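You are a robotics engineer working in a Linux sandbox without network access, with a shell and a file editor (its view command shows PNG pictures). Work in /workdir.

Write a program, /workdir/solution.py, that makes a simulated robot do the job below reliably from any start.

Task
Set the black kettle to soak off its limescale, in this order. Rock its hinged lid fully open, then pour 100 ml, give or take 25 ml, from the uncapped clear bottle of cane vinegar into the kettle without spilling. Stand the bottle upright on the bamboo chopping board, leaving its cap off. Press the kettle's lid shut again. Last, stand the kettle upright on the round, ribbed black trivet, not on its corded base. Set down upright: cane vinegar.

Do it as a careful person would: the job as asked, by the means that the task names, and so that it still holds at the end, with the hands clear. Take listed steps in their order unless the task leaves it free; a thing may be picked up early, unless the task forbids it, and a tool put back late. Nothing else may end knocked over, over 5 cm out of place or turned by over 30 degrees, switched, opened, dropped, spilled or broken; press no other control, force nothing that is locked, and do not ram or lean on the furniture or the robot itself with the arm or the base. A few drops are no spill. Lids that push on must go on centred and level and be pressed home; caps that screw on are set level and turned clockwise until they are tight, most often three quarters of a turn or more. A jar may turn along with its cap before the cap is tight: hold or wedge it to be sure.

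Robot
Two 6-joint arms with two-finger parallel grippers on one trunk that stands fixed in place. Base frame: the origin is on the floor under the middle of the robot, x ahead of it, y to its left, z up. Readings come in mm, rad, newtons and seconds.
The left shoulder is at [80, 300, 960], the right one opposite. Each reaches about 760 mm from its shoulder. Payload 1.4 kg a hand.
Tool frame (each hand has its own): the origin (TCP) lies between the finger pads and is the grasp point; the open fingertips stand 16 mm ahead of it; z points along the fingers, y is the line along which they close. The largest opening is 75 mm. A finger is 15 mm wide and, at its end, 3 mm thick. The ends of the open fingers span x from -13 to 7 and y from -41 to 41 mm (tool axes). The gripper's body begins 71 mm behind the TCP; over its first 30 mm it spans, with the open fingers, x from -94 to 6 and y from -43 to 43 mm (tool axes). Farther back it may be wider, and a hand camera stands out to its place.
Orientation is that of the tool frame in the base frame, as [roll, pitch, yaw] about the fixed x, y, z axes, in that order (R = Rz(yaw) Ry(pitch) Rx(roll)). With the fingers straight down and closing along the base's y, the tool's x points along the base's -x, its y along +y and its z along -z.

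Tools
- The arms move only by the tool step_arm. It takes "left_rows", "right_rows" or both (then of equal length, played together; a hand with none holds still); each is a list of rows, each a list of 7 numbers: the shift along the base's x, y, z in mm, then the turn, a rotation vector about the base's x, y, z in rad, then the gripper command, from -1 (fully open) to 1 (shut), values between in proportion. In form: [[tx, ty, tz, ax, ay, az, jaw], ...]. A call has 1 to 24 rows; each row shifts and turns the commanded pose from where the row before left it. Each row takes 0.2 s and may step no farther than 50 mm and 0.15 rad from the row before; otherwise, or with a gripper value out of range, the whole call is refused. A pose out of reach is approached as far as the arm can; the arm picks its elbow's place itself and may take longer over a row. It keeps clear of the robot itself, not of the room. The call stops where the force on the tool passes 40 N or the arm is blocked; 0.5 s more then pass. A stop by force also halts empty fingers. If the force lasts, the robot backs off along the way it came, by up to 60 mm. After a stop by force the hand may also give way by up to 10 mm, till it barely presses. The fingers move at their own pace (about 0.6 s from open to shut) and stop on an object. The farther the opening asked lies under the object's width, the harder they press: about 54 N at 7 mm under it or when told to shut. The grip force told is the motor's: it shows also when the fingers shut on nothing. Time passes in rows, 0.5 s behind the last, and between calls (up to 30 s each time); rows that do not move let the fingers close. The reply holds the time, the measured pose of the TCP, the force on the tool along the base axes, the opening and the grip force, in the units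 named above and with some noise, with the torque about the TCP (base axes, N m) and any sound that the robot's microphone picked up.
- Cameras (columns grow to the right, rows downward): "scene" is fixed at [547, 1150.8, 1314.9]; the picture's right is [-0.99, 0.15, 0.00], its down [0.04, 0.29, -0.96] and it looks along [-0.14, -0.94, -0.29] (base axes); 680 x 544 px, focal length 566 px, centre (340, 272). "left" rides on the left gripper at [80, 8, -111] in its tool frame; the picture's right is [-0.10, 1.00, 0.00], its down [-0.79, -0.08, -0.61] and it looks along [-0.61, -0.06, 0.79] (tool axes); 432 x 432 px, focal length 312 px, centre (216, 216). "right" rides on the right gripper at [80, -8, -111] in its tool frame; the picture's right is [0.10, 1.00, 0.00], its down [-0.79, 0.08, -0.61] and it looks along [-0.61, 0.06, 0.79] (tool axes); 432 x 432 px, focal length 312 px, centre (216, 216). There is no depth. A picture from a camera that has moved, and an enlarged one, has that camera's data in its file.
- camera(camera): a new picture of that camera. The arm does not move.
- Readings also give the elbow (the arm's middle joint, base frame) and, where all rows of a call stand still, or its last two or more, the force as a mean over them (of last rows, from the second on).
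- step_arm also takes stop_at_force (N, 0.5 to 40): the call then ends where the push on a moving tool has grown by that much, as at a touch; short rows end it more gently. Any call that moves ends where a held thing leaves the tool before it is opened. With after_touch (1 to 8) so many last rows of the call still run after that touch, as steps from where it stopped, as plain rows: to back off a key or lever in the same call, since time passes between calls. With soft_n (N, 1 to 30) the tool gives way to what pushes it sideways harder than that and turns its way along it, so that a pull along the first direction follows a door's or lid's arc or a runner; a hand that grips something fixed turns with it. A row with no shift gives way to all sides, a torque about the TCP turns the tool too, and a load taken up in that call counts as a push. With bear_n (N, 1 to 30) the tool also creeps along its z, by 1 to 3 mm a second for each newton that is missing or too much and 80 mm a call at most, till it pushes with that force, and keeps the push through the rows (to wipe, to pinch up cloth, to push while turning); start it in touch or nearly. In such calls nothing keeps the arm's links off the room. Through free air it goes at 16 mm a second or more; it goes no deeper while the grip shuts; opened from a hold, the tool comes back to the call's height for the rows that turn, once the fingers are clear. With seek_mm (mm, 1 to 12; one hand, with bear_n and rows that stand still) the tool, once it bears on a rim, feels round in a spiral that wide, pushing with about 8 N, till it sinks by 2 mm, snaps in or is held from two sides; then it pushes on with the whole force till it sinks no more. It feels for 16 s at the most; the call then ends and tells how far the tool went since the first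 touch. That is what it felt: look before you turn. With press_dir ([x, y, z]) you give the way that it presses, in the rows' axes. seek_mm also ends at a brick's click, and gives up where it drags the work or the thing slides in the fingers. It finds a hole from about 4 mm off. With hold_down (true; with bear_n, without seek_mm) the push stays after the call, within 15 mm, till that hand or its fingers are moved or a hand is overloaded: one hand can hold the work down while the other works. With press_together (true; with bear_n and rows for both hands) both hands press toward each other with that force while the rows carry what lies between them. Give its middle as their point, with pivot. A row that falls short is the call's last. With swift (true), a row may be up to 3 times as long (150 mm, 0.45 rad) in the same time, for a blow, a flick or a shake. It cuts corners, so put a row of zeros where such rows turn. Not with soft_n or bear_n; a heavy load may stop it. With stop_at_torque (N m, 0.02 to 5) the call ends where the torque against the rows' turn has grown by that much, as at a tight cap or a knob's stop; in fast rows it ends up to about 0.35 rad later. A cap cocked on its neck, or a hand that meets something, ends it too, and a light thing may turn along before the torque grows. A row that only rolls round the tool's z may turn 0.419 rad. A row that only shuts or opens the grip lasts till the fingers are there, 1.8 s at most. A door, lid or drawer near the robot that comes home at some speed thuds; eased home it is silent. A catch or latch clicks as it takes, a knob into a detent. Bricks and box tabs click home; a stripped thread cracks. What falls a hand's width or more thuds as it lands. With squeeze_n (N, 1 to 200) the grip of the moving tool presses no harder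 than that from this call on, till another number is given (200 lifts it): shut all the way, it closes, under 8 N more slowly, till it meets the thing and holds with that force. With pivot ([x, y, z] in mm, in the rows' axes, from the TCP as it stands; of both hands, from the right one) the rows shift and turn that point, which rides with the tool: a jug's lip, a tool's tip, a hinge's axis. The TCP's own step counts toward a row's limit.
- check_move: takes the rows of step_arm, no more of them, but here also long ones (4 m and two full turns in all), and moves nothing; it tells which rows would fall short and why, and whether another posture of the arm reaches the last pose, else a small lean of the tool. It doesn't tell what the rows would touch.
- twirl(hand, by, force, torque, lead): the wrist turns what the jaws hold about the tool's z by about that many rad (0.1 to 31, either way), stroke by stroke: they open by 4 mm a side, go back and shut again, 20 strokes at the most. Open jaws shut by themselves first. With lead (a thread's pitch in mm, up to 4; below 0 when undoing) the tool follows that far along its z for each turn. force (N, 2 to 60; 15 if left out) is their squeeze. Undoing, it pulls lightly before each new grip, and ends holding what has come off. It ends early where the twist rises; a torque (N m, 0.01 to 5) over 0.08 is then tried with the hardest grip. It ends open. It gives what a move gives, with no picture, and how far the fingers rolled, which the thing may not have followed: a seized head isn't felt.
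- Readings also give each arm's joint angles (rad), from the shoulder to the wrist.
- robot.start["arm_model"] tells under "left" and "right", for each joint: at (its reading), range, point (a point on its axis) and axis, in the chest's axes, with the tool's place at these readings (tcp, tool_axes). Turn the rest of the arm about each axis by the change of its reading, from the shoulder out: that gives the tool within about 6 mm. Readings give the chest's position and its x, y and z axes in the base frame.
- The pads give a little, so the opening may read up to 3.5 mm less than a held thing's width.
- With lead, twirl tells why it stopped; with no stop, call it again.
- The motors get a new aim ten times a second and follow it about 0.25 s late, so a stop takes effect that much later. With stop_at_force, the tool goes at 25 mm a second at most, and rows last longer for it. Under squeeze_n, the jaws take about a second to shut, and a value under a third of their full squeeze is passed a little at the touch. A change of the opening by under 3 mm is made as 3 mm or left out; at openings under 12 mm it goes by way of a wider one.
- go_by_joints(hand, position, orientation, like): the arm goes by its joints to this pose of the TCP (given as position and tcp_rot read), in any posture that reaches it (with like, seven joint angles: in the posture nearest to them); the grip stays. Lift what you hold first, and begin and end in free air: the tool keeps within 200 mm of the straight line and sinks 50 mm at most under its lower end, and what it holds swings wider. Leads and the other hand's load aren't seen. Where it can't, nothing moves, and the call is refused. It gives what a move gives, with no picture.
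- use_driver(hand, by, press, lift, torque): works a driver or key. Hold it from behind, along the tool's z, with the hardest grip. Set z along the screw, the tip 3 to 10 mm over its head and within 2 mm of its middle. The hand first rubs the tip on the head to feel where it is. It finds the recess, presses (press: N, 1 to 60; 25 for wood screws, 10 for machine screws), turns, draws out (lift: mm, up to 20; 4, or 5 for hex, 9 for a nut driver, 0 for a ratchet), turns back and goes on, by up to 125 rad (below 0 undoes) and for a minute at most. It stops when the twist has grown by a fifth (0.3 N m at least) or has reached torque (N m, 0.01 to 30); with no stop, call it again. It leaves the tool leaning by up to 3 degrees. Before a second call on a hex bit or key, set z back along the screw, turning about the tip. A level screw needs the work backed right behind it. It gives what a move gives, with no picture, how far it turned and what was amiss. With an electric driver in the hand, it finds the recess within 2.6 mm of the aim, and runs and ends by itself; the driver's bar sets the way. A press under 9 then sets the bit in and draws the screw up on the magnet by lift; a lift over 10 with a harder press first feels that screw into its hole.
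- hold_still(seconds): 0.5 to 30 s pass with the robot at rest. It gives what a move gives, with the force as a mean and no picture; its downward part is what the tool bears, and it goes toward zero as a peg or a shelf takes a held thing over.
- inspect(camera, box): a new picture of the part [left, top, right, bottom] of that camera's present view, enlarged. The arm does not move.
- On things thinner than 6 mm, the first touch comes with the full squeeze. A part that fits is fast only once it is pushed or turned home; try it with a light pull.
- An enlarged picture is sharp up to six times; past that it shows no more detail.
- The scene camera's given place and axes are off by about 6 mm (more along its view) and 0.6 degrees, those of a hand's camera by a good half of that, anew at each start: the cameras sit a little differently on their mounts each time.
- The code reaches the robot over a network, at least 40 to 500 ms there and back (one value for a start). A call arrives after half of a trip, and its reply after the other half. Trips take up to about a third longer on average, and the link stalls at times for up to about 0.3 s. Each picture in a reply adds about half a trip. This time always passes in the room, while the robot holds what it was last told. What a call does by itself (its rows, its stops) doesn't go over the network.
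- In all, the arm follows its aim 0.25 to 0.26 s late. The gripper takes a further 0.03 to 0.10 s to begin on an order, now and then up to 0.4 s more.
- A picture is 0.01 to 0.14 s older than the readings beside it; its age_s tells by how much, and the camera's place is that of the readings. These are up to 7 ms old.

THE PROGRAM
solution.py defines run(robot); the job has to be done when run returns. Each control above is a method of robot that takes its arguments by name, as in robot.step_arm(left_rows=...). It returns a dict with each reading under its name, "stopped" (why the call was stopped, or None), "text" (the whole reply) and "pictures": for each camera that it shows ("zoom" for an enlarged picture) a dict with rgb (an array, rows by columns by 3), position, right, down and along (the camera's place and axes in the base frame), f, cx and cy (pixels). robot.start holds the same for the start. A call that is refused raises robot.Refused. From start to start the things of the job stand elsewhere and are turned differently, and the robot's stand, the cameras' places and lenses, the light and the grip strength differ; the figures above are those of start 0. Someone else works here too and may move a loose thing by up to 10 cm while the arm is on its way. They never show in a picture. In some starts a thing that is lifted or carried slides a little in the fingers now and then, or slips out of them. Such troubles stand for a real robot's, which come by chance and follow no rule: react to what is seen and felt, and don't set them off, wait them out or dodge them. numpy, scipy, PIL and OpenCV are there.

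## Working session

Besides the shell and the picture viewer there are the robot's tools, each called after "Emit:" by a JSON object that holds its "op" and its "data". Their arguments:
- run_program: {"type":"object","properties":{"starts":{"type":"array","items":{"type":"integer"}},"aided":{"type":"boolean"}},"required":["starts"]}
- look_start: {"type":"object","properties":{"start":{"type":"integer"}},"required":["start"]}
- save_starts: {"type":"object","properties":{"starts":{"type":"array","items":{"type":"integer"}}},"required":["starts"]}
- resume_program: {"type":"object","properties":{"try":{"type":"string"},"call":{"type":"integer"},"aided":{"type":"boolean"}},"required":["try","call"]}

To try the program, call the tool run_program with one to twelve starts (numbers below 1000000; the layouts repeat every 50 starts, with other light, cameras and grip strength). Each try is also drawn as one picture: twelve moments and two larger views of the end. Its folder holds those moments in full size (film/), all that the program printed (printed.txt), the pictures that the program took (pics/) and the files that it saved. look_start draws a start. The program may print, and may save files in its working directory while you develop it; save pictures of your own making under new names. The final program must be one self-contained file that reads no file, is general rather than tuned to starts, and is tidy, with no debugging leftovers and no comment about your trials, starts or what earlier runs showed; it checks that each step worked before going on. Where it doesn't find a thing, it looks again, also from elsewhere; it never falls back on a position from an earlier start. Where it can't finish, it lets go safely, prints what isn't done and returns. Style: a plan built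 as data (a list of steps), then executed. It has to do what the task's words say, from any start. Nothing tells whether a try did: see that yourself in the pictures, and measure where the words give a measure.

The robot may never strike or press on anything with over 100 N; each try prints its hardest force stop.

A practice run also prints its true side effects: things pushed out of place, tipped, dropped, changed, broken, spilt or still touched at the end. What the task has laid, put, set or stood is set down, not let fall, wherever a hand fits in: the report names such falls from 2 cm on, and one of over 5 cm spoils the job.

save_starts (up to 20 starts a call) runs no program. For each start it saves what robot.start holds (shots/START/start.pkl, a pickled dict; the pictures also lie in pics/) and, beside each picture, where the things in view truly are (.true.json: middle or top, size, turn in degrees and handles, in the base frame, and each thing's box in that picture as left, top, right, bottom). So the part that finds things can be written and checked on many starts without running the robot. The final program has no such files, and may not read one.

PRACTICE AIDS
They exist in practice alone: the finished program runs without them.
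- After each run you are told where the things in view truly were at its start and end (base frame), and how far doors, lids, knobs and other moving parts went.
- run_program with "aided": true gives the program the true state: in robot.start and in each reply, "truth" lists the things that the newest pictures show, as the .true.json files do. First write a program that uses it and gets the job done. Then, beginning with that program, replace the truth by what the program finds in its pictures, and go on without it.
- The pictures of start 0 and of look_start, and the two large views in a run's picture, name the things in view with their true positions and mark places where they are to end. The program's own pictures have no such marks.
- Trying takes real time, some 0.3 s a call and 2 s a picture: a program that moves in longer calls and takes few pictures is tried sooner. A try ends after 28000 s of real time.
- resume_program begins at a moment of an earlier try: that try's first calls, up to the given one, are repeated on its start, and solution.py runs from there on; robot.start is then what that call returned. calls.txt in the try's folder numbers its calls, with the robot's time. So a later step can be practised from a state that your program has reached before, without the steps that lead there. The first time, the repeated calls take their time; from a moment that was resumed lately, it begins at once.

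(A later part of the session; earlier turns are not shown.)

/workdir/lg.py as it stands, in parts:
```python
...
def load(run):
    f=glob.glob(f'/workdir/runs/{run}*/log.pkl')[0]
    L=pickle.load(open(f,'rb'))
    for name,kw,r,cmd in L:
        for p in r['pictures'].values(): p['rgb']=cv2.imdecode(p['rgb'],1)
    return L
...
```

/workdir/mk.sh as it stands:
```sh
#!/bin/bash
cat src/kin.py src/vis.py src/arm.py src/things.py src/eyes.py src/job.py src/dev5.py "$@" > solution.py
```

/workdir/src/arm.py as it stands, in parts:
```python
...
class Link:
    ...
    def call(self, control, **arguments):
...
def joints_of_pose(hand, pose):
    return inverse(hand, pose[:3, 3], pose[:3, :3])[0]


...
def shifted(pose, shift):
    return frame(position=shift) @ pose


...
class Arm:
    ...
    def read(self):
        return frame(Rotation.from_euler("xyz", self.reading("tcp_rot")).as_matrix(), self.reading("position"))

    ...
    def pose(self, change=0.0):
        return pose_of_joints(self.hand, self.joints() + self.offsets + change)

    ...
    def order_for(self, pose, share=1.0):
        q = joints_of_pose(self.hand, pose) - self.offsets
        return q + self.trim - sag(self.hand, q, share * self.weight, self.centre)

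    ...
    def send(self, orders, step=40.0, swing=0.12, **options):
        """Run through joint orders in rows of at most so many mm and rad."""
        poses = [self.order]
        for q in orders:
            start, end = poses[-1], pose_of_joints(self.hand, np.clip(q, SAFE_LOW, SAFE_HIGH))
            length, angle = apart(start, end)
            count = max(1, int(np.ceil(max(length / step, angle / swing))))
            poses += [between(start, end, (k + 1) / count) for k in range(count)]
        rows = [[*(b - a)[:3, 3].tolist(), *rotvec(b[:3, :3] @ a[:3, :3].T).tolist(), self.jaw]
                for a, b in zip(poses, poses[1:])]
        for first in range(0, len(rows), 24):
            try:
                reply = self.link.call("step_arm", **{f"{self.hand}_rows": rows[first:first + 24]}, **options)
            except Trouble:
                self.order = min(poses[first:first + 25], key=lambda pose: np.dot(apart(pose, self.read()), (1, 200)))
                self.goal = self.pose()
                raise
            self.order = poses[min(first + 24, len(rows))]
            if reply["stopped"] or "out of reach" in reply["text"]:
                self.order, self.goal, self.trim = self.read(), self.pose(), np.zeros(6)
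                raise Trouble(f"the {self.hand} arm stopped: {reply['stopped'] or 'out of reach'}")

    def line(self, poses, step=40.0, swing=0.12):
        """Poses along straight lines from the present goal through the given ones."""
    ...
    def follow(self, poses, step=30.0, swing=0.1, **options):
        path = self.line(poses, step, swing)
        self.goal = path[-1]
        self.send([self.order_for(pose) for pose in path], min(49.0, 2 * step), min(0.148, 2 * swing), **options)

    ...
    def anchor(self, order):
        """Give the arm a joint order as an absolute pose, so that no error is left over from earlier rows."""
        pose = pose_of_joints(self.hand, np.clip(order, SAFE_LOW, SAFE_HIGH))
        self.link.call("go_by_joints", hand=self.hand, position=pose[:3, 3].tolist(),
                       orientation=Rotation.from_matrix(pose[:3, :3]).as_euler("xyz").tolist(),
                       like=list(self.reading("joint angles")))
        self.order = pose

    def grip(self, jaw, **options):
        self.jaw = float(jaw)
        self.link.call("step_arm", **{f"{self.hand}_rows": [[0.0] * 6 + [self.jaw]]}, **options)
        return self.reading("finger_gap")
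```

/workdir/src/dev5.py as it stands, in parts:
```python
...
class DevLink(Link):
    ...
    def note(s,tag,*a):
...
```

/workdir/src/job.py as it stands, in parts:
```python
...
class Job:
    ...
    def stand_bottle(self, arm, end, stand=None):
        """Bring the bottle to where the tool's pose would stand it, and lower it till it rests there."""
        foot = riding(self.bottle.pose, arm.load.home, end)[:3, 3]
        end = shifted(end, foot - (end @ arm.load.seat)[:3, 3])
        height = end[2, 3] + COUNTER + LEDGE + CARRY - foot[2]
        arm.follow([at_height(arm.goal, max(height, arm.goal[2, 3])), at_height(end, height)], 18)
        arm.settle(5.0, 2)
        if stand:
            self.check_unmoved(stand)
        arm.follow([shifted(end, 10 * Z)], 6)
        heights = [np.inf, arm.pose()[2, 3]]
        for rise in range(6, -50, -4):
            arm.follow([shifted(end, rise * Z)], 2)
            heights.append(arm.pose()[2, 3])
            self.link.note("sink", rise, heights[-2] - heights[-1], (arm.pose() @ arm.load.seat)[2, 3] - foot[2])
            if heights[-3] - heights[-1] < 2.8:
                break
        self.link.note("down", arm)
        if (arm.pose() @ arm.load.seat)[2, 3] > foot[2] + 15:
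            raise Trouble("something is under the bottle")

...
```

Emit:
{"op": "run_program", "data": {"starts": [20,21,22,23,24,25,26,27,28,29], "aided": false}}

```text
start 20: the program ran to its end; ended at 452 s after 278 calls; force stops 0; side effects: none; picture: runs/043_start20/film.png
truly, at the start (base frame, mm): kettle lid middle [433.0, -147.0, 1099.0], turned to -0.0 degrees (shut 0.0, open 82.0); cane vinegar bottle middle [539.0, 239.0, 1001.0], turned -82.0 degrees; kettle middle [461.0, -147.0, 998.0], turned 2.0 degrees; chopping board top [510.0, 520.0, 918.0], turned -90.0 degrees; trivet top [409.0, 72.0, 918.0], turned 165.0 degrees; kettle switch middle [489.0, -242.0, 922.0], turned to -0.0 degrees (shut 0.0, open 14.0); mug middle [430.0, -410.0, 947.0], turned -150.0 degrees; bottle cap middle [450.0, 240.0, 909.0], turned -90.0 degrees; kettle base middle [699.0, -337.0, 911.0], turned 180.0 degrees; trivet middle [409.0, 72.0, 909.0], turned 165.0 degrees; browned chicken drumstick middle [480.0, 514.0, 947.0], turned -90.0 degrees; spotted baking dish middle [450.0, 550.0, 939.0], turned -105.0 degrees; bamboo chopping board middle [515.0, 519.0, 914.0], turned -92.0 degrees; browned chicken thigh middle [434.0, 590.0, 946.0], turned -90.0 degrees; red onion middle [704.0, -30.0, 934.0], turned -92.0 degrees; lime middle [687.0, 17.0, 930.0], turned -92.0 degrees
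truly, at the end (base frame, mm): kettle lid middle [424.0, 71.0, 1117.0], turned to -0.0 degrees (shut 0.0, open 82.0); cane vinegar bottle middle [613.0, 382.0, 1019.0], turned -67.0 degrees; kettle middle [439.0, 47.0, 1016.0], turned -56.0 degrees; chopping board top [510.0, 520.0, 918.0], turned -90.0 degrees; mug middle [430.0, -410.0, 947.0], turned -150.0 degrees; browned chicken thigh middle [434.0, 590.0, 946.0], turned -90.0 degrees; spotted baking dish middle [450.0, 550.0, 939.0], turned -105.0 degrees
truly, parts that move: kettle lid turns from 0 (shut) to 82 (open) degrees: -0 at the start, -0 to 82 on the way, -0 at the end; kettle switch turns from 0 (shut) to 14 (open) degrees: -0 at the start, -0 to -0 on the way, 0 at the end
Poured 99 ml by weight

start 21: the program ran to its end; ended at 540 s after 293 calls; force stops 0; side effects: none; picture: runs/043_start21/film.png
truly, at the start (base frame, mm): kettle lid middle [553.0, -359.0, 1099.0], turned to -0.0 degrees (shut 0.0, open 82.0); cane vinegar bottle middle [654.0, 59.0, 1001.0], turned -168.0 degrees; kettle middle [525.0, -362.0, 998.0], turned -172.0 degrees; chopping board top [560.0, 370.0, 918.0], turned -90.0 degrees; trivet top [463.0, -89.0, 918.0], turned -106.0 degrees; kettle switch middle [488.0, -270.0, 922.0], turned to -0.0 degrees (shut 0.0, open 14.0); bottle cap middle [500.0, 90.0, 909.0], turned -90.0 degrees; spotted baking dish middle [500.0, 400.0, 939.0], turned -105.0 degrees; trivet middle [463.0, -89.0, 909.0], turned -106.0 degrees; browned chicken thigh middle [484.0, 440.0, 946.0], turned -90.0 degrees; browned chicken drumstick middle [530.0, 364.0, 947.0], turned -90.0 degrees; bamboo chopping board middle [565.0, 369.0, 914.0], turned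 -92.0 degrees; mug middle [480.0, -560.0, 947.0], turned -150.0 degrees; crockery cupboard door middle [405.0, 187.0, 510.0], turned to 0.0 degrees (shut 0.0, open 94.0)
truly, at the end (base frame, mm): kettle lid middle [452.0, -104.0, 1117.0], turned to -0.0 degrees (shut 0.0, open 82.0); cane vinegar bottle middle [644.0, 227.0, 1019.0], turned -159.0 degrees; kettle middle [456.0, -132.0, 1016.0], turned -80.0 degrees; chopping board top [560.0, 370.0, 918.0], turned -90.0 degrees; trivet middle [463.0, -89.0, 909.0], turned -106.0 degrees; mug middle [480.0, -560.0, 947.0], turned -150.0 degrees
truly, parts that move: kettle lid turns from 0 (shut) to 82 (open) degrees: -0 at the start, -0 to 82 on the way, -0 at the end; kettle switch turns from 0 (shut) to 14 (open) degrees: -0 at the start, -0 to -0 on the way, 0 at the end; crockery cupboard door turns from 0 (shut) to 94 (open) degrees: 0 at the start, 0 to 0 on the way, 0 at the end
Poured 89 ml by weight

start 22: the program ran to its end; ended at 504 s after 312 calls; force stops 0; side effects: none; picture: runs/043_start22/film.png
truly, at the start (base frame, mm): kettle lid middle [519.0, -233.0, 1099.0], turned to -0.0 degrees (shut 0.0, open 82.0); cane vinegar bottle middle [680.0, 141.0, 1001.0], turned 59.0 degrees; kettle middle [520.0, -205.0, 998.0], turned 88.0 degrees; chopping board top [610.0, 470.0, 918.0], turned -90.0 degrees; trivet top [513.0, 46.0, 918.0], turned -169.0 degrees; bottle cap middle [550.0, 190.0, 909.0], turned -90.0 degrees; mug middle [530.0, -460.0, 947.0], turned -150.0 degrees; spotted baking dish middle [550.0, 500.0, 939.0], turned -105.0 degrees; trivet middle [513.0, 46.0, 909.0], turned -169.0 degrees; kettle switch middle [617.0, -183.0, 922.0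], turned to -0.0 degrees (shut 0.0, open 14.0); browned chicken drumstick middle [580.0, 464.0, 947.0], turned -90.0 degrees; browned chicken thigh middle [534.0, 540.0, 946.0], turned -90.0 degrees; bamboo chopping board middle [615.0, 469.0, 914.0], turned -92.0 degrees; crockery cupboard door middle [455.0, 287.0, 510.0], turned to 0.0 degrees (shut 0.0, open 94.0)
truly, at the end (base frame, mm): kettle lid middle [526.0, 38.0, 1117.0], turned to -0.0 degrees (shut 0.0, open 82.0); cane vinegar bottle middle [710.0, 314.0, 1019.0], turned 74.0 degrees; kettle middle [535.0, 12.0, 1016.0], turned -69.0 degrees; chopping board top [610.0, 470.0, 918.0], turned -90.0 degrees; kettle switch middle [453.0, -45.0, 940.0], turned to 0.0 degrees (shut 0.0, open 14.0); mug middle [530.0, -460.0, 947.0], turned -150.0 degrees
truly, parts that move: kettle lid turns from 0 (shut) to 82 (open) degrees: -0 at the start, -0 to 82 on the way, -0 at the end; kettle switch turns from 0 (shut) to 14 (open) degrees: -0 at the start, -0 to -0 on the way, 0 at the end; crockery cupboard door turns from 0 (shut) to 94 (open) degrees: 0 at the start, 0 to 0 on the way, 0 at the end
Poured 100 ml by weight

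start 23: the program ran to its end; ended at 483 s after 282 calls; force stops 0; side effects: none; picture: runs/043_start23/film.png
truly, at the start (base frame, mm): kettle lid middle [452.0, -246.0, 1099.0], turned to -0.0 degrees (shut 0.0, open 82.0); cane vinegar bottle middle [602.0, 121.0, 1001.0], turned -163.0 degrees; kettle middle [449.0, -274.0, 998.0], turned -95.0 degrees; chopping board top [510.0, 420.0, 918.0], turned -90.0 degrees; trivet top [430.0, -10.0, 918.0], turned -90.0 degrees; mug middle [430.0, -510.0, 947.0], turned -150.0 degrees; spotted baking dish middle [450.0, 450.0, 939.0], turned -105.0 degrees; kettle switch middle [351.0, -291.0, 922.0], turned to -0.0 degrees (shut 0.0, open 14.0); browned chicken drumstick middle [480.0, 414.0, 947.0], turned -90.0 degrees; bottle cap middle [450.0, 140.0, 909.0], turned -90.0 degrees; browned chicken thigh middle [434.0, 490.0, 946.0], turned -90.0 degrees; bamboo chopping board middle [515.0, 419.0, 914.0], turned -92.0 degrees; trivet middle [430.0, -10.0, 909.0], turned -90.0 degrees
truly, at the end (base frame, mm): kettle lid middle [440.0, -24.0, 1117.0], turned to -0.0 degrees (shut 0.0, open 82.0); cane vinegar bottle middle [576.0, 275.0, 1019.0], turned -158.0 degrees; kettle middle [450.0, -50.0, 1016.0], turned -69.0 degrees; chopping board top [510.0, 420.0, 918.0], turned -90.0 degrees; mug middle [430.0, -510.0, 947.0], turned -150.0 degrees; browned chicken thigh middle [434.0, 490.0, 946.0], turned -90.0 degrees; spotted baking dish middle [450.0, 450.0, 939.0], turned -105.0 degrees; trivet middle [430.0, -10.0, 909.0], turned -90.0 degrees
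truly, parts that move: kettle lid turns from 0 (shut) to 82 (open) degrees: -0 at the start, -0 to 82 on the way, -0 at the end; kettle switch turns from 0 (shut) to 14 (open) degrees: -0 at the start, -0 to -0 on the way, 0 at the end
Poured 92 ml by weight

start 24: the program ran to its end; ended at 556 s after 368 calls; force stops 0; side effects: none; picture: runs/043_start24/film.png
truly, at the start (base frame, mm): kettle lid middle [608.0, -273.0, 1099.0], turned to -0.0 degrees (shut 0.0, open 82.0); cane vinegar bottle middle [748.0, 56.0, 1001.0], turned 19.0 degrees; kettle middle [580.0, -272.0, 998.0], turned 177.0 degrees; chopping board top [660.0, 370.0, 918.0], turned -90.0 degrees; trivet top [572.0, -57.0, 918.0], turned -76.0 degrees; kettle switch middle [560.0, -174.0, 922.0], turned to -0.0 degrees (shut 0.0, open 14.0); spotted baking dish middle [600.0, 400.0, 939.0], turned -105.0 degrees; browned chicken thigh middle [584.0, 440.0, 946.0], turned -90.0 degrees; browned chicken drumstick middle [630.0, 364.0, 947.0], turned -90.0 degrees; trivet middle [572.0, -57.0, 909.0], turned -76.0 degrees; bottle cap middle [600.0, 90.0, 909.0], turned -90.0 degrees; bamboo chopping board middle [665.0, 369.0, 914.0], turned -92.0 degrees; mug middle [580.0, -560.0, 947.0], turned -150.0 degrees; crockery cupboard door middle [505.0, 187.0, 510.0], turned to 0.0 degrees (shut 0.0, open 94.0)
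truly, at the end (base frame, mm): kettle lid middle [578.0, -66.0, 1117.0], turned to -0.0 degrees (shut 0.0, open 82.0); cane vinegar bottle middle [743.0, 219.0, 1019.0], turned 37.0 degrees; kettle middle [585.0, -93.0, 1016.0], turned -75.0 degrees; chopping board top [660.0, 370.0, 918.0], turned -90.0 degrees; kettle switch middle [497.0, -140.0, 940.0], turned to 0.0 degrees (shut 0.0, open 14.0)
truly, parts that move: kettle lid turns from 0 (shut) to 82 (open) degrees: -0 at the start, -0 to 82 on the way, -0 at the end; kettle switch turns from 0 (shut) to 14 (open) degrees: -0 at the start, -0 to -0 on the way, 0 at the end; crockery cupboard door turns from 0 (shut) to 94 (open) degrees: 0 at the start, 0 to 0 on the way, 0 at the end
Trouble with 'pass the bottle to the pouring hand by way of the trivet': something is under the bottle
Poured 101 ml by weight

start 25: the program ran to its end; ended at 497 s after 320 calls; force stops 0; side effects: none; picture: runs/043_start25/film.png
truly, at the start (base frame, mm): kettle lid middle [540.0, -315.0, 1099.0], turned to -0.0 degrees (shut 0.0, open 82.0); cane vinegar bottle middle [731.0, 60.0, 1001.0], turned -40.0 degrees; kettle middle [545.0, -343.0, 998.0], turned -79.0 degrees; chopping board top [660.0, 370.0, 918.0], turned -90.0 degrees; trivet top [566.0, -48.0, 918.0], turned 168.0 degrees; kettle switch middle [455.0, -385.0, 922.0], turned to -0.0 degrees (shut 0.0, open 14.0); spotted baking dish middle [600.0, 400.0, 939.0], turned -105.0 degrees; browned chicken thigh middle [584.0, 440.0, 946.0], turned -90.0 degrees; browned chicken drumstick middle [630.0, 364.0, 947.0], turned -90.0 degrees; bamboo chopping board middle [665.0, 369.0, 914.0], turned -92.0 degrees; bottle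 cap middle [600.0, 90.0, 909.0], turned -90.0 degrees; trivet middle [566.0, -48.0, 909.0], turned 168.0 degrees; mug middle [580.0, -560.0, 947.0], turned -150.0 degrees; crockery cupboard door middle [505.0, 187.0, 510.0], turned to 0.0 degrees (shut 0.0, open 94.0)
truly, at the end (base frame, mm): kettle lid middle [581.0, -50.0, 1117.0], turned to -0.0 degrees (shut 0.0, open 82.0); cane vinegar bottle middle [775.0, 228.0, 1019.0], turned -21.0 degrees; kettle middle [582.0, -78.0, 1016.0], turned -87.0 degrees; chopping board top [660.0, 370.0, 918.0], turned -90.0 degrees; kettle switch middle [487.0, -106.0, 940.0], turned to 0.0 degrees (shut 0.0, open 14.0)
truly, parts that move: kettle lid turns from 0 (shut) to 82 (open) degrees: -0 at the start, -0 to 82 on the way, -0 at the end; kettle switch turns from 0 (shut) to 14 (open) degrees: -0 at the start, -0 to -0 on the way, 0 at the end; crockery cupboard door turns from 0 (shut) to 94 (open) degrees: 0 at the start, 0 to 0 on the way, 0 at the end
Trouble with 'pour 100 ml of vinegar into the kettle': the right arm stopped: stopped in row 7 (right hand): the held thing left the tool; the commanded pose is now the measured one
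Poured 91 ml by weight

start 26: the program ran to its end; ended at 524 s after 303 calls; force stops 0; side effects: none; picture: runs/043_start26/film.png
truly, at the start (base frame, mm): kettle lid middle [565.0, -231.0, 1099.0], turned to -0.0 degrees (shut 0.0, open 82.0); cane vinegar bottle middle [613.0, 56.0, 1001.0], turned 17.0 degrees; kettle middle [537.0, -230.0, 998.0], turned 180.0 degrees; chopping board top [560.0, 370.0, 918.0], turned -90.0 degrees; trivet top [467.0, -40.0, 918.0], turned 87.0 degrees; bottle cap middle [500.0, 90.0, 909.0], turned -90.0 degrees; spotted baking dish middle [500.0, 400.0, 939.0], turned -105.0 degrees; kettle switch middle [513.0, -133.0, 922.0], turned to -0.0 degrees (shut 0.0, open 14.0); browned chicken thigh middle [484.0, 440.0, 946.0], turned -90.0 degrees; browned chicken drumstick middle [530.0, 364.0, 947.0], turned -90.0 degrees; bamboo chopping board middle [565.0, 369.0, 914.0], turned -92.0 degrees; trivet middle [467.0, -40.0, 909.0], turned 87.0 degrees; mug middle [480.0, -560.0, 947.0], turned -150.0 degrees; crockery cupboard door middle [405.0, 187.0, 510.0], turned to 0.0 degrees (shut 0.0, open 94.0)
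truly, at the end (base frame, mm): kettle lid middle [475.0, -46.0, 1117.0], turned to -0.0 degrees (shut 0.0, open 82.0); cane vinegar bottle middle [655.0, 232.0, 1019.0], turned 36.0 degrees; kettle middle [482.0, -73.0, 1016.0], turned -75.0 degrees; chopping board top [560.0, 370.0, 918.0], turned -90.0 degrees; kettle switch middle [395.0, -122.0, 940.0], turned to 0.0 degrees (shut 0.0, open 14.0); browned chicken thigh middle [484.0, 440.0, 946.0], turned -90.0 degrees; mug middle [480.0, -560.0, 947.0], turned -150.0 degrees; trivet middle [467.0, -40.0, 909.0], turned 87.0 degrees
truly, parts that move: kettle lid turns from 0 (shut) to 82 (open) degrees: -0 at the start, -0 to 82 on the way, -0 at the end; kettle switch turns from 0 (shut) to 14 (open) degrees: -0 at the start, -0 to -0 on the way, 0 at the end; crockery cupboard door turns from 0 (shut) to 94 (open) degrees: 0 at the start, 0 to 0 on the way, 0 at the end
Poured 106 ml by weight

start 27: the program ran to its end; ended at 445 s after 287 calls; force stops 0; side effects: none; picture: runs/043_start27/film.png
truly, at the start (base frame, mm): kettle lid middle [542.0, -230.0, 1099.0], turned to -0.0 degrees (shut 0.0, open 82.0); cane vinegar bottle middle [700.0, 111.0, 1001.0], turned -93.0 degrees; kettle middle [569.0, -238.0, 998.0], turned -15.0 degrees; chopping board top [610.0, 420.0, 918.0], turned -90.0 degrees; trivet top [538.0, -4.0, 918.0], turned -164.0 degrees; spotted baking dish middle [550.0, 450.0, 939.0], turned -105.0 degrees; bottle cap middle [550.0, 140.0, 909.0], turned -90.0 degrees; browned chicken thigh middle [534.0, 490.0, 946.0], turned -90.0 degrees; browned chicken drumstick middle [580.0, 414.0, 947.0], turned -90.0 degrees; bamboo chopping board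 middle [615.0, 419.0, 914.0], turned -92.0 degrees; trivet middle [538.0, -4.0, 909.0], turned -164.0 degrees; crockery cupboard door middle [455.0, 237.0, 510.0], turned to 0.0 degrees (shut 0.0, open 94.0)
truly, at the end (base frame, mm): kettle lid middle [544.0, -10.0, 1117.0], turned to -0.0 degrees (shut 0.0, open 82.0); cane vinegar bottle middle [719.0, 279.0, 1019.0], turned -78.0 degrees; kettle middle [552.0, -36.0, 1016.0], turned -72.0 degrees; chopping board top [610.0, 420.0, 918.0], turned -90.0 degrees; kettle switch middle [467.0, -88.0, 940.0], turned to 0.0 degrees (shut 0.0, open 14.0); mug middle [530.0, -510.0, 947.0], turned -150.0 degrees
truly, parts that move: kettle lid turns from 0 (shut) to 82 (open) degrees: -0 at the start, -0 to 82 on the way, -0 at the end; crockery cupboard door turns from 0 (shut) to 94 (open) degrees: 0 at the start, 0 to 0 on the way, 0 at the end; kettle switch turns from 0 (shut) to 14 (open) degrees: -0 at the start, -0 to -0 on the way, 0 at the end
Poured 92 ml by weight

start 28: the program ran to its end; ended at 685 s after 337 calls; force stops 0; side effects: none; picture: runs/043_start28/film.png
truly, at the start (base frame, mm): kettle lid middle [574.0, -379.0, 1099.0], turned to -0.0 degrees (shut 0.0, open 82.0); cane vinegar bottle middle [721.0, -19.0, 1001.0], turned -2.0 degrees; kettle middle [602.0, -374.0, 998.0], turned 11.0 degrees; chopping board top [660.0, 370.0, 918.0], turned -90.0 degrees; trivet top [580.0, -60.0, 918.0], turned -90.0 degrees; spotted baking dish middle [600.0, 400.0, 939.0], turned -105.0 degrees; browned chicken thigh middle [584.0, 440.0, 946.0], turned -90.0 degrees; browned chicken drumstick middle [630.0, 364.0, 947.0], turned -90.0 degrees; bottle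 cap middle [600.0, 90.0, 909.0], turned -90.0 degrees; trivet middle [580.0, -60.0, 909.0], turned -90.0 degrees; bamboo chopping board middle [665.0, 369.0, 914.0], turned -92.0 degrees; mug middle [580.0, -560.0, 947.0], turned -150.0 degrees; crockery cupboard door middle [505.0, 187.0, 510.0], turned to 0.0 degrees (shut 0.0, open 94.0)
truly, at the end (base frame, mm): kettle lid middle [585.0, -68.0, 1117.0], turned to -0.0 degrees (shut 0.0, open 82.0); cane vinegar bottle middle [769.0, 228.0, 1019.0], turned 9.0 degrees; kettle middle [588.0, -96.0, 1016.0], turned -83.0 degrees; chopping board top [660.0, 370.0, 918.0], turned -90.0 degrees; kettle switch middle [495.0, -131.0, 940.0], turned to 0.0 degrees (shut 0.0, open 14.0)
truly, parts that move: kettle lid turns from 0 (shut) to 82 (open) degrees: -0 at the start, -0 to 82 on the way, -0 at the end; crockery cupboard door turns from 0 (shut) to 94 (open) degrees: 0 at the start, 0 to 0 on the way, 0 at the end; kettle switch turns from 0 (shut) to 14 (open) degrees: 0 at the start, 0 to 0 on the way, 0 at the end
Trouble with 'pass the bottle to the pouring hand by way of the trivet': the bottle has slid in the fingers
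Poured 91 ml by weight

start 29: the program ran to its end; ended at 516 s after 315 calls; force stops 0; side effects: none; picture: runs/043_start29/film.png
truly, at the start (base frame, mm): kettle lid middle [508.0, -188.0, 1099.0], turned to -0.0 degrees (shut 0.0, open 82.0); cane vinegar bottle middle [694.0, 139.0, 1001.0], turned 90.0 degrees; kettle middle [531.0, -204.0, 998.0], turned -33.0 degrees; trivet top [530.0, 40.0, 918.0], turned -90.0 degrees; bottle cap middle [550.0, 190.0, 909.0], turned -90.0 degrees; mug middle [530.0, -460.0, 947.0], turned -150.0 degrees; spotted baking dish middle [550.0, 500.0, 939.0], turned -105.0 degrees; trivet middle [530.0, 40.0, 909.0], turned -90.0 degrees; browned chicken drumstick middle [580.0, 464.0, 947.0], turned -90.0 degrees; browned chicken thigh middle [534.0, 540.0, 946.0], turned -90.0 degrees; bamboo chopping board middle [615.0, 469.0, 914.0], turned -92.0 degrees; crockery cupboard door middle [455.0, 287.0, 510.0], turned to 0.0 degrees (shut 0.0, open 94.0)
truly, at the end (base frame, mm): kettle lid middle [539.0, 34.0, 1117.0], turned to -0.0 degrees (shut 0.0, open 82.0); cane vinegar bottle middle [706.0, 332.0, 1019.0], turned 107.0 degrees; kettle middle [546.0, 7.0, 1016.0], turned -75.0 degrees; kettle switch middle [459.0, -42.0, 940.0], turned to 0.0 degrees (shut 0.0, open 14.0); mug middle [530.0, -460.0, 947.0], turned -150.0 degrees
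truly, parts that move: kettle lid turns from 0 (shut) to 82 (open) degrees: -0 at the start, -0 to 82 on the way, -0 at the end; crockery cupboard door turns from 0 (shut) to 94 (open) degrees: 0 at the start, 0 to 0 on the way, 0 at the end; kettle switch turns from 0 (shut) to 14 (open) degrees: -0 at the start, -0 to -0 on the way, 0 at the end
Trouble with 'pass the bottle to the pouring hand by way of the trivet': the bottle has slid in the fingers
Poured 89 ml by weight
```

```bash
cd /workdir; for s in 20 21 22 23 24 25 26 27 28 29; do echo "== $s"; grep -E 'TROUBLE|route|!!|poured|heard' runs/043_start$s/notes.txt | grep -v click | cut -c1-170; grep -E 'share 0\.[0-5]|survey.* 0\.[0-5][0-9] ' runs/043_start$s/notes.txt | cut -c1-110; done; cat lv2.py
```

```text
== 20
   poured 154 214.25 138.12 88.17 1.29 134.85
   poured 179 214.25 115.03 89.38 1.32 113.07
== 21
   poured 161 262.23 206.89 85.03 2.03 207.05
   poured 187 262.23 172.98 87.1 2.41 175.45
   look 98 bottle share 0.53 x [-0.1  0.4  0.5  0.5 -0.1  0.1 -0.1  0.2  0.   0. ] 
   look 103 bottle share 0.52 x [-0.  -0.3  0.3 -0.1  0.1  0.3  0.1  0.   0.   0. ] 
   seat 112 share 0.47 [ 1.5 -0.2 -1.3] [-0.  -0.1  0. ]
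   seat 124 share 0.48 [ 0.  -0.3 -0. ] [-0.  -0.1  0. ]
   seat 136 share 0.46 [ 0.7 -0.4 -1.8] [ 0.1 -0.3 -0.2]
   seat 161 share 0.52 [ 2.4 -0.5 -2.9] [ 0.1 -0.5 -0.3]
   seat 187 share 0.56 [-0.1 -0.4 -0.1] [ 0.1 -0.3 -0.2]
== 22
   route 124 right 18 spare 1 things 19
   poured 185 246.8 174.25 86.44 1.58 172.31
   poured 210 246.8 146.83 88.11 1.93 147.7
   route 221 right 29 spare 7 things 19
  !! 305 out of reach
   look 124 bottle share 0.49 x [ 0.2  0.4  0.1  0.4  0.  -0.2  0.3 -0.5  0.   0. ] 
   look 126 bottle share 0.59 x [ 0.1  0.2 -0.1  0.2  0.1 -0.1  0.2 -0.2  0.   0. ] 
== 23
   poured 155 254.56 193.6 86.12 2.54 196.12
   poured 180 254.56 162.73 88.0 2.81 166.09
   look 96 bottle share 0.56 x [ 0.4  0.5  0.3  0.4 -0.5 -0.7 -0.  -0.8 -0.   0. ] 
   look 101 bottle share 0.57 x [-0.1 -0.1  0.1 -0.  -0.1  0.  -0.   0.2 -0.   0. ] 
   seat 107 share 0.58 [ 1.2 -0.2 -1.9] [-0.1  0.8  0.3]
   seat 119 share 0.56 [ 2.5 -0.   0.5] [-0.1 -1.2  0.3]
   seat 131 share 0.57 [ 0.  -0.1 -0. ] [-0.1 -0.   0.3]
== 24
TROUBLE 110 ['bottle_to_trivet', 'carry_bottle', 'stand_bottle'] something is under the bottle
  !! 120 out of reach
  !! 123 out of reach
   poured 237 190.83 126.34 89.55 2.3 127.71
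   poured 262 190.83 89.55 91.57 2.19 89.78
   look 277 bottle share 0.57 x [-0.4  0.4  0.5  0.   0.7  0.7  0.1  0.2 -0.   0. ] 
   seat 291 share 0.58 [-6.6 -0.3  4.5] [ 0.   0.9 -0.3]
== 25
  !! 109 stopped in row 7 (right hand): the held thing left the tool; the commanded pose is now the measured one
TROUBLE 109 ['pour', 'lift_bottle', 'follow', 'send'] the right arm stopped: stopped in row 7 (right hand): the held thing left the tool; the commanded pose is now the me
   poured 189 210.87 159.62 88.09 2.73 163.03
   poured 214 210.87 119.73 90.37 2.83 122.6
   look 98 bottle share 0.55 x [ 0.1  0.3 -0.2  0.4 -0.3 -0.2  0.2  0.2  0.   0. ] 
   look 126 bottle share 0.58 x [ 0.1  0.3 -0.3  0.2  0.  -0.1 -1.  -0.8  0.   0. ] 
== 26
   poured 174 227.75 144.85 87.88 1.4 142.08
   poured 200 227.75 122.13 88.89 1.14 118.69
== 27
   poured 157 218.48 158.21 87.61 2.0 158.21
   poured 182 218.48 126.47 89.72 2.59 130.09
  !! 280 out of reach
   look 92 bottle share 0.55 x [-0.2  0.5  0.   0.6  0.3  0.3  0.1  0.2 -0.   0. ] 
   look 199 bottle share 0.54 x [ 0.2 -0.   0.3 -0.2 -0.2 -0.3 -0.3 -0.  -0.   0. ] 
== 28
TROUBLE 95 ['bottle_to_trivet', 'carry_bottle', 'check_seat'] the bottle has slid in the fingers
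   poured 215 183.7 112.9 89.84 1.7 111.58
   poured 240 183.7 92.6 91.38 2.32 95.32
   seat 95 share 0.59 [-13.1   0.1   2.3] [-0.  -1.4 -0.5]
   look 150 bottle share 0.59 x [-0.2  0.4  0.2  0.5  0.2  0.3 -0.   0.3  0.   0. ] 
== 29
TROUBLE 77 ['bottle_to_trivet', 'carry_bottle', 'check_seat'] the bottle has slid in the fingers
   route 127 right 18 spare 1 things 12
   poured 188 204.95 142.57 88.82 2.49 144.82
   poured 213 204.95 116.42 90.41 2.69 119.18
   route 224 right 29 spare 6 things 12
   look 127 bottle share 0.49 x [-0.1  0.6  0.6  0.4  0.4  0.3  0.1 -0.4  0.   0. ] 
   seat 139 share 0.57 [-0.   0.2 -0.8] [ 0.   0.4 -0.1]
   seat 151 share 0.56 [ 0.   0.2 -0.1] [ 0.   0.1 -0.1]
   seat 188 share 0.57 [-0.1  0.1  0.2] [ 0.1 -0.2 -0.2]
   seat 213 share 0.54 [ 0.1  0.2 -0.1] [ 0.1  0.3 -0.2]
src=open('lev.py').read().split("if __name__")[0]; exec(src)
GAP=120.
def best(run):
    L=loadp(run); notes=open(f'runs/{run}/notes.txt').read().split('\n')
    tips=[int(l.split()[1]) for l in notes if l.startswith('   poured')]; w=[l.split() for l in notes if l.startswith('   poured')][-1]
    C=[[],[]]
    for i,(n,kw,r,c) in enumerate(L):
        b=[x for x in r.get('truth') or [] if x['name']=='cane vinegar bottle']
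        if not b or not r['pictures'] or b[0]['tilt']>3 or i==0: continue
        b=b[0]; p=list(r['pictures'].values())[0]; c=np.array(b['centre'],float); d=p['position']-c
        res=p['f']/np.linalg.norm(d); u=proj(p,c-35*Z)/p['rgb'].shape[1::-1]
        if res<.9 or u.min()<.12 or u.max()>.88: continue
        off=abs(np.degrees(wrap(np.arctan2(d[1],d[0])-np.radians(b['yaw']+GAP))))
        C[i>tips[0]-14].append((max(off,25)-3*min(res,2.5),off,i,p,c)) if (i<tips[0]-20 or i>tips[-1]) else 0
    ims=[]
    for k in (0,1):
        _,off,i,p,c=min(C[k],key=lambda t:t[0]); im,sh=ruler(p,c-101.5*Z)
        cv2.putText(im,f'{run[4:]} c{i} {float(w[2+k]):.0f}ml',(40,20),0,.6,(0,255,0),2); ims.append(im); print(run,i,round(off),end='; ')
    return ims
save('a.png',tile(sum([best(r) for r in sys.argv[1:]],[]),6,600))
```

```bash
cd /workdir && ls runs/043_start24 | grep -v '^o' ; awk '/MARK.*weigh_empty/{f=1} f{print} /MARK.*bottle_to_trivet/{exit}' runs/043_start24/notes.txt | grep -v slow | cut -c1-220; python3 - <<'E'
import pickle
for run,ns in (('043_start24',(120,123)),('043_start22',(305,)),('043_start27',(280,))):
  L=pickle.load(open(f'/workdir/runs/{run}/log.pkl','rb'))
  for n in ns:
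    name,kw,r,_=L[n]
    print(run,n,name,{k:(len(v) if isinstance(v,list) else v) for k,v in kw.items()},[l[:300] for l in r['text'].split('\n') if 'out of reach' in l])
E
```

```text
calls.txt
film
film.png
log.pkl
notes.txt
pics
printed.txt
solution.py
MARK 87 t 129.2 weigh_empty_hand
   look 90 bottle share 0.69 x [-0.  -1.  -0.1 -0.3 -0.7 -0.1  1.2  1.   0.   0. ] 
   look 93 bottle share 0.88 x [-0.2  0.   0.   0.1 -0.1 -1.   0.2  0.3  0.   0. ] 
   look 96 bottle share 0.79 x [ 0.  -0.1  0.2  0.1 -0.  -0.2  0.5 -0.2  0.   0. ] 
   pinch 98 t 152.3 p [ 752.   57. 1080.] off [0.3 0.3 1.7] [ 0.2 -0.2  0.2] lag 7 gap 26.8 ofs [-0.1 -1.9  2.4 -2.5 -0.6 -1.3]
   seat 103 share 0.78 [-1.4 -0.1  3.9] [-0.   1.  -0.2]
   unmoved 105 trivet ('0.86', array([ 0., -0., -0.]))
   sink 107 6:4.2(18) 2:0.2(17) -2:1.4(16)
   down 109 t 165.5 p [ 587.  -56. 1110.] off [-3.2  4.5 17.9] [-1.  -1.2 -0.2] lag 21 gap 26.8 ofs [-0.1 -1.9  2.4 -2.5 -0.6 -1.3]
       foot 934
TROUBLE 110 ['bottle_to_trivet', 'carry_bottle', 'stand_bottle'] something is under the bottle
   sink 116 6:2.8(5) 2:0.5(5) -2:0.3(5)
   down 118 t 176.1 p [ 749.   57. 1081.] off [-2.3  0.3  6.6] [-0.5 -1.3 -0.3] lag 22 gap 26.5 ofs [-0.1 -1.9  2.4 -2.5 -0.6 -1.3]
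       foot 905
  !! 120 out of reach
  !! 123 out of reach
   survey 126 kettle 0.63 [ 580. -274.  900.] 
   survey 126 bottle 0.69 [728.  60. 900.] 
   survey 126 trivet 0.94 [553. -53. 900.] 
   look 128 trivet share 0.96 x [ 0.1 -0.2  0.3  0.1  0.4 -0.1  1.7 -0.4  0.   0. ] 
   look 131 bottle share 0.76 x [-0.4  0.1  0.2  0.1  0.5  0.5  1.7 -0.2 -0.   0. ] 
   look 134 bottle share 0.92 x [-0.1 -0.2 -0.1 -0.1 -0.  -0.6  0.3  0.   0.   0. ] 
   look 137 bottle share 0.78 x [-0.  -0.1  0.2  0.  -0.   0.1  0.4 -0.1  0.   0. ] 
   pinch 141 t 212.8 p [ 752.   58. 1077.] off [ 0.6  0.3 -1.1] [-0.  -0.3 -0.1] lag 8 gap 26.6 ofs [-0.3 -2.1  2.7 -2.7 -0.1 -1.3]
   seat 146 share 0.69 [-4.5 -0.1  3.4] [-0.   0.9 -0.2]
   unmoved 149 trivet ('0.86', array([ 0., -0., -0.]))
   sink 151 6:2.3(26) 2:4.1(22) -2:3.0(19) -6:4.8(14) -10:4.1(10) -14:2.5(8) -18:5.4(2) -22:0.2(2) -26:0.1(2)
   down 159 t 232.8 p [ 589.  -55. 1093.] off [-2.3  2.6 27.7] [-1.6 -2.5  0.1] lag 10 gap 26.5 ofs [-0.3 -2.1  2.7 -2.7 -0.1 -1.3]
       foot 920
   look 163 bottle share 0.79 x [ 0.1 -0.3 -0.4 -0.3  0.1 -0.  -0.3 -0.   0.   0. ] 
MARK 165 t 245.3 bottle_to_trivet
043_start24 120 step_arm {'left_rows': 1} ["left hand out of reach, approached as far as the arm can: row 1 (row 1: the arm can't take that pose from this posture; short by 0.0 mm and 0.07 rad)"]
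043_start24 123 step_arm {'left_rows': 3} ['left hand out of reach, approached as far as the arm can: row 2 (row 2: joint 4 at its end (1 is at the shoulder); short by 6.0 mm and 0.017 rad)']
043_start22 305 step_arm {'right_rows': 1} ["right hand out of reach, approached as far as the arm can: row 1 (row 1: the arm can't take that pose from this posture; short by 0.0 mm and 0.07 rad)"]
043_start27 280 step_arm {'right_rows': 1} ["right hand out of reach, approached as far as the arm can: row 1 (row 1: the arm can't take that pose from this posture; short by 0.0 mm and 0.052 rad)"]
```

```bash
cd /workdir && python3 - <<'E'
p='src/job.py'; s=open(p).read()
def rep(a,b):
    global s
    assert s.count(a)==1,(s.count(a),a)
    s=s.replace(a,b)
rep('''        heights = [np.inf, arm.pose()[2, 3]]
        for rise in range(6, -50, -4):
            arm.follow([shifted(end, rise * Z)], 2)
            heights.append(arm.pose()[2, 3])
            self.link.note("sink", rise, heights[-2] - heights[-1], (arm.pose() @ arm.load.seat)[2, 3] - foot[2])
            if heights[-3] - heights[-1] < 2.8:
                break
        self.link.note("down", arm)
        if (arm.pose() @ arm.load.seat)[2, 3] > foot[2] + 15:
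''','''        gaps = [np.inf] * 4 + [(arm.pose() @ arm.load.seat)[2, 3] - foot[2]]
        for rise in range(6, -60, -4):
            arm.follow([shifted(end, rise * Z)], 2)
            gaps.append((arm.pose() @ arm.load.seat)[2, 3] - foot[2])
            self.link.note("sink", rise, gaps[-2] - gaps[-1], gaps[-1])
            if gaps[-3 if gaps[-1] < 7 else -6] - gaps[-1] < 2.8:
                break
        self.link.note("down", arm)
        if gaps[-1] > 15:
''')
open(p,'w').write(s)
p='src/arm.py'; s=open(p).read()
rep('''                self.order, self.goal, self.trim = self.read(), self.pose(), np.zeros(6)
''','''                self.order, self.goal, self.trim = self.read(), self.pose(), np.zeros(6)
                if not reply["stopped"]:
                    self.anchor(self.order_for(self.goal))
''')
rep('''        self.link.call("step_arm", **{f"{self.hand}_rows": [[0.0] * 6 + [self.jaw]]}, **options)
''','''        reply = self.link.call("step_arm", **{f"{self.hand}_rows": [[0.0] * 6 + [self.jaw]]}, **options)
        if "out of reach" in reply["text"]:
            self.anchor(joints_of_pose(self.hand, self.order))
''')
open(p,'w').write(s)
E
grep -h "sink" runs/043_*/notes.txt runs/033_*/notes.txt | awk '{print $NF}' | sed 's/.*(//;s/)//' | sort -n | uniq -c | tr '\n' ';'; echo; cat src/vis.py
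```

```text
      1 -4;      2 -3;      3 -2;      4 -1;      4 -0;     10 0;     13 1;     18 2;     10 3;      4 4;      3 5;      6 6;      2 7;      1 8;      1 9;      1 10;      1 12;      1 16;


# ---------------------------------------------------------------- pictures and model fitting

def frame(rot=np.eye(3), position=(0, 0, 0)):
    matrix = np.eye(4)
    matrix[:3, :3], matrix[:3, 3] = rot, position
    return matrix


def carry(matrix, points):
    return np.asarray(points) @ matrix[:3, :3].T + matrix[:3, 3]


def nudged(pose, step, about=(0, 0, 0)):
    """A pose shifted by step[:3] and turned by step[3:6] round one of its own points (world axes)."""
    rot, centre = turn(step[3:6]), carry(pose, about)
    return frame(rot, centre - rot @ centre + step[:3]) @ pose


def ring(radius, height, count=48, centre=(0, 0)):
    a = np.arange(count) * 2 * np.pi / count
    return np.c_[centre[0] + radius * np.cos(a), centre[1] + radius * np.sin(a), np.full(count, height)]


class Picture:
    """A picture with its camera's pose; 'layers' holds the maps that edges and lines are sought in."""

    MIXES = {"grey": (1, 1, 1), "blue": (-5.5, -0.5, 4.5), "glass": (4, -5, 4)}

    def __init__(self, data, pose=None):
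        u, _, vt = np.linalg.svd(np.c_[data["right"], data["down"], data["along"]])
        self.rgb, self.pose = data["rgb"], frame(u @ vt, data["position"]) if pose is None else pose
        self.f, self.centre = data["f"], np.array([data["cx"] - 0.5, data["cy"] - 0.5])
        self.seen = np.ones(self.rgb.shape[:2], np.float32)
        light = self.rgb.astype(np.float32) + 14
        light /= light.mean((0, 1))
        self.light = light / cv2.GaussianBlur(light.mean(2), (0, 0), 14)[..., None]
        self.layers = {}

    def layer(self, name, blur):
        if (name, blur) not in self.layers:
            self.layers[name, blur] = cv2.GaussianBlur(self.light @ np.float32(self.MIXES[name]) / 3, (0, 0), blur)
        return self.layers[name, blur]

    def pixels(self, local):
        return self.centre + self.f * local[..., :2] / np.maximum(local[..., 2:], 5.0)

    def project(self, points):
        return self.pixels(carry(np.linalg.inv(self.pose), points))

    def cover(self, parts):
        """Which pixels convex parts, given in the camera's axes, cover."""
        covered = np.zeros(self.seen.shape, np.uint8)
        for part in parts:
            cv2.fillConvexPoly(covered, cv2.convexHull(self.pixels(part).round().astype(np.int32)), 1)
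        return covered > 0

    def hide(self, parts):
        if parts:
            self.seen = self.seen * (1 - cv2.dilate(self.cover(parts).astype(np.uint8), np.ones((9, 9))))


def sample(image, pixels, border=cv2.BORDER_REPLICATE):
    flat = np.ascontiguousarray(pixels, np.float32).reshape(-1, 2)
    padded = np.zeros((len(flat) // 512 + 1, 512, 2), np.float32)
    padded.reshape(-1, 2)[:len(flat)] = flat
    values = cv2.remap(image, padded, None, cv2.INTER_LINEAR, borderMode=border)
    return values.reshape(-1, *image.shape[2:])[:len(flat)].reshape(*pixels.shape[:-1], *image.shape[2:])


def outline(parts, local_of, step):
    """Points on the joint outline of convex parts: (point, a point farther along it, part number).

    The outside lies to the same side of each pair. local_of takes a part's points to camera axes.
    """
    hulls, found = [], []
    for k, part in enumerate(parts):
        local = local_of(part)
        flat = (1000 * local[:, :2] / np.maximum(local[:, 2:], 5.0)).astype(np.float32)
        order = cv2.convexHull(flat, returnPoints=False)[:, 0]
        hulls.append(flat[order])
        corners = part[np.r_[order, order[0]]]
        run = np.r_[0, np.cumsum(np.linalg.norm(np.diff(corners, axis=0), axis=1))]
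        at = np.arange(step[k] / 2, run[-1], step[k])
        pair = [np.stack([np.interp(at + d, run, c, period=run[-1]) for c in corners.T], 1) for d in (0, 1.0, -1.0)]
        found.append(np.c_[pair[0], pair[0] + (pair[1] - pair[2]) / 2, np.full(len(at), k)])
    found = np.vstack(found)
    local = local_of(found[:, :3])
    flat, keep = 1000 * local[:, :2] / np.maximum(local[:, 2:], 5.0), local[:, 2] > 30
    for k, hull in enumerate(hulls):
        side = np.roll(hull, -1, 0) - hull
        side /= np.linalg.norm(side, axis=1, keepdims=True) + 1e-9
        offset = flat[:, None] - hull
        depth = (side[:, 0] * offset[..., 1] - side[:, 1] * offset[..., 0]).min(1)
        keep &= (found[:, 6] == k) | (depth < -200 / local[:, 2])
    return found[keep, :3], found[keep, 3:6], found[keep, 6].astype(int)


class Marks:
    """Model points to be matched: each is an edge (width 0) or a line of some width (mm) in a layer."""

    def __init__(self, points, onward, layer="grey", width=0.0, contrast=0.5, moving=None, signed=True, weight=1.0):
        self.points, self.onward, self.layer, self.width, self.contrast = points, onward, layer, width, contrast
        self.signed, self.weight = signed, weight
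        self.moving = np.zeros(len(points), bool) if moving is None else moving


def evidence(picture, marks, pixels, normals, width, blur):
    """How well each pixel shows the mark: 1 for the expected contrast or more, 0 for none."""
    image = picture.layer(marks.layer, blur)
    if marks.width:
        out = normals * (0.5 * width + 1.2 * blur + 0.4)
        middle = sample(image, pixels)
        rise = np.minimum(middle - sample(image, pixels + out), middle - sample(image, pixels - out))
    else:
        out = normals * (1.2 * blur)
        rise = sample(image, pixels + out) - sample(image, pixels - out)
    return (rise if marks.signed else np.abs(rise)) / marks.contrast


def placed(picture, marks, to_camera):
    """Pixels, normals and pixels per mm of marks; to_camera holds the fixed and the moving part's transform."""
    both = np.stack([marks.points, marks.onward])
    local = np.where(marks.moving[:, None], carry(to_camera[1], both), carry(to_camera[0], both))
    here, there = picture.pixels(local)
    along = there - here
    along /= np.linalg.norm(along, axis=1, keepdims=True) + 1e-9
    return here, np.c_[along[:, 1], -along[:, 0]], picture.f / np.maximum(local[0, :, 2], 5.0)


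def fit(sightings, start, spread, reaches=(6, 4, 2.5, 1.5, 1.5)):
    """Least-squares fit of parameters to pictures, with a Gaussian prior round zero.

    A sighting is (picture, marks_of, pose_of): pose_of(x) gives the thing's transforms to the camera, and
    marks_of(transforms) its marks. Returns the parameters and the share of marks matched in each picture.
    In each round the marks are sought within the next of the reaches (mm).
    """
    x, spread = np.array(start, float), np.asarray(spread, float)
    for reach in reaches:
        matches, shares = [], []
        for picture, marks_of, pose_of in sightings:
            to_camera, hits, tried = pose_of(x), 0, 0
            for marks in marks_of(to_camera):
                if not len(marks.points):
                    continue
                pixels, normals, scale = placed(picture, marks, to_camera)
                span = max(2.0, reach * np.median(scale))
                shifts = np.linspace(-span, span, 2 * int(np.ceil(span * 2)) + 1)
                probes = pixels[:, None] + shifts[:, None] * normals[:, None]
                seen = sample(picture.seen, probes, cv2.BORDER_CONSTANT) > 0.99
                score = seen * evidence(picture, marks, probes, normals[:, None],
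                                        (marks.width * scale)[:, None, None], 0.9)
                peak = np.zeros_like(score)
                peak[:, 1:-1] = (score[:, 1:-1] >= score[:, :-2]) & (score[:, 1:-1] > score[:, 2:]) & seen[:, 2:] & seen[:, :-2]
                best = np.argmax(peak * np.tanh(np.maximum(score, 0)) * (1 - 0.5 * (shifts / span) ** 2), 1)
                best, rows = np.clip(best, 1, len(shifts) - 2), np.arange(len(best))
                a, b, c = (score[rows, best + d] for d in (-1, 0, 1))
                offset = shifts[best] + (shifts[1] - shifts[0]) * np.clip(0.5 * (a - c) / (a - 2 * b + c - 1e-9), -1, 1)
                weight = peak[rows, best] * np.clip(b, 0, 1) * (b > 0.25)
                tried += seen[:, len(shifts) // 2].sum()
                hits += ((weight > 0) & (np.abs(offset) < np.maximum(1.2, 1.3 * scale))).sum()
                matches.append((picture, marks, pose_of, pixels + offset[:, None] * normals, normals, weight,
                                span, np.hypot(0.6, 0.6 * scale)))
            shares.append(hits / max(tried, 25))

        def misses(x):
            poses = {id(m[2]): None for m in matches}
            for m in matches:
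                if poses[id(m[2])] is None:
                    poses[id(m[2])] = m[2](x)
            return np.concatenate([((placed(m[0], m[1], poses[id(m[2])])[0] - m[3]) * m[4]).sum(1) for m in matches])

        if not matches:
            return x, [0.0] * len(sightings)
        weight, noise = np.concatenate([m[5] for m in matches]), np.concatenate([m[7] for m in matches])
        span = np.concatenate([np.full(len(m[5]), m[6]) for m in matches])
        miss = misses(x)
        slopes = np.stack([(misses(x + 0.01 * d) - miss) * 100 for d in np.diag(spread)], 1)
        step = np.zeros(len(x))
        for width in (1.0, 0.6, 0.4, 0.3):
            w = weight / noise ** 2 / (1 + ((miss + slopes @ step) / np.maximum(width * span, 0.6)) ** 2) ** 2
            normal = slopes.T @ (slopes * w[:, None]) + np.eye(len(x))
            step = -np.linalg.solve(normal, slopes.T @ (w * miss) + x / spread)
        x = x + step * spread
    return x, shares


def scan(picture, all_marks, to_camera, changes, blur):
    """The mean evidence for a thing's marks under each of many rigid changes, given in the camera's axes."""
    scores = []
    for marks in (marks for marks in all_marks if len(marks.points)):
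        _, normals, scale = placed(picture, marks, to_camera)
        local = np.where(marks.moving[:, None], carry(to_camera[1], marks.points), carry(to_camera[0], marks.points))
        parts = []
        for part in np.array_split(changes.astype(np.float32), len(changes) // 2000 + 1):
            pixels = picture.pixels(local.astype(np.float32) @ part[:, :3, :3].transpose(0, 2, 1) + part[:, None, :3, 3])
            seen = sample(picture.seen, pixels, cv2.BORDER_CONSTANT)
            found = np.tanh(evidence(picture, marks, pixels, normals, (marks.width * scale)[:, None], blur))
            parts.append((seen * np.maximum(found, -0.3)).mean(1) / (0.5 + 0.5 * seen.mean(1)))
        scores.append(np.concatenate(parts))
    return np.average(scores, 0, [marks.weight for marks in all_marks if len(marks.points)])
```

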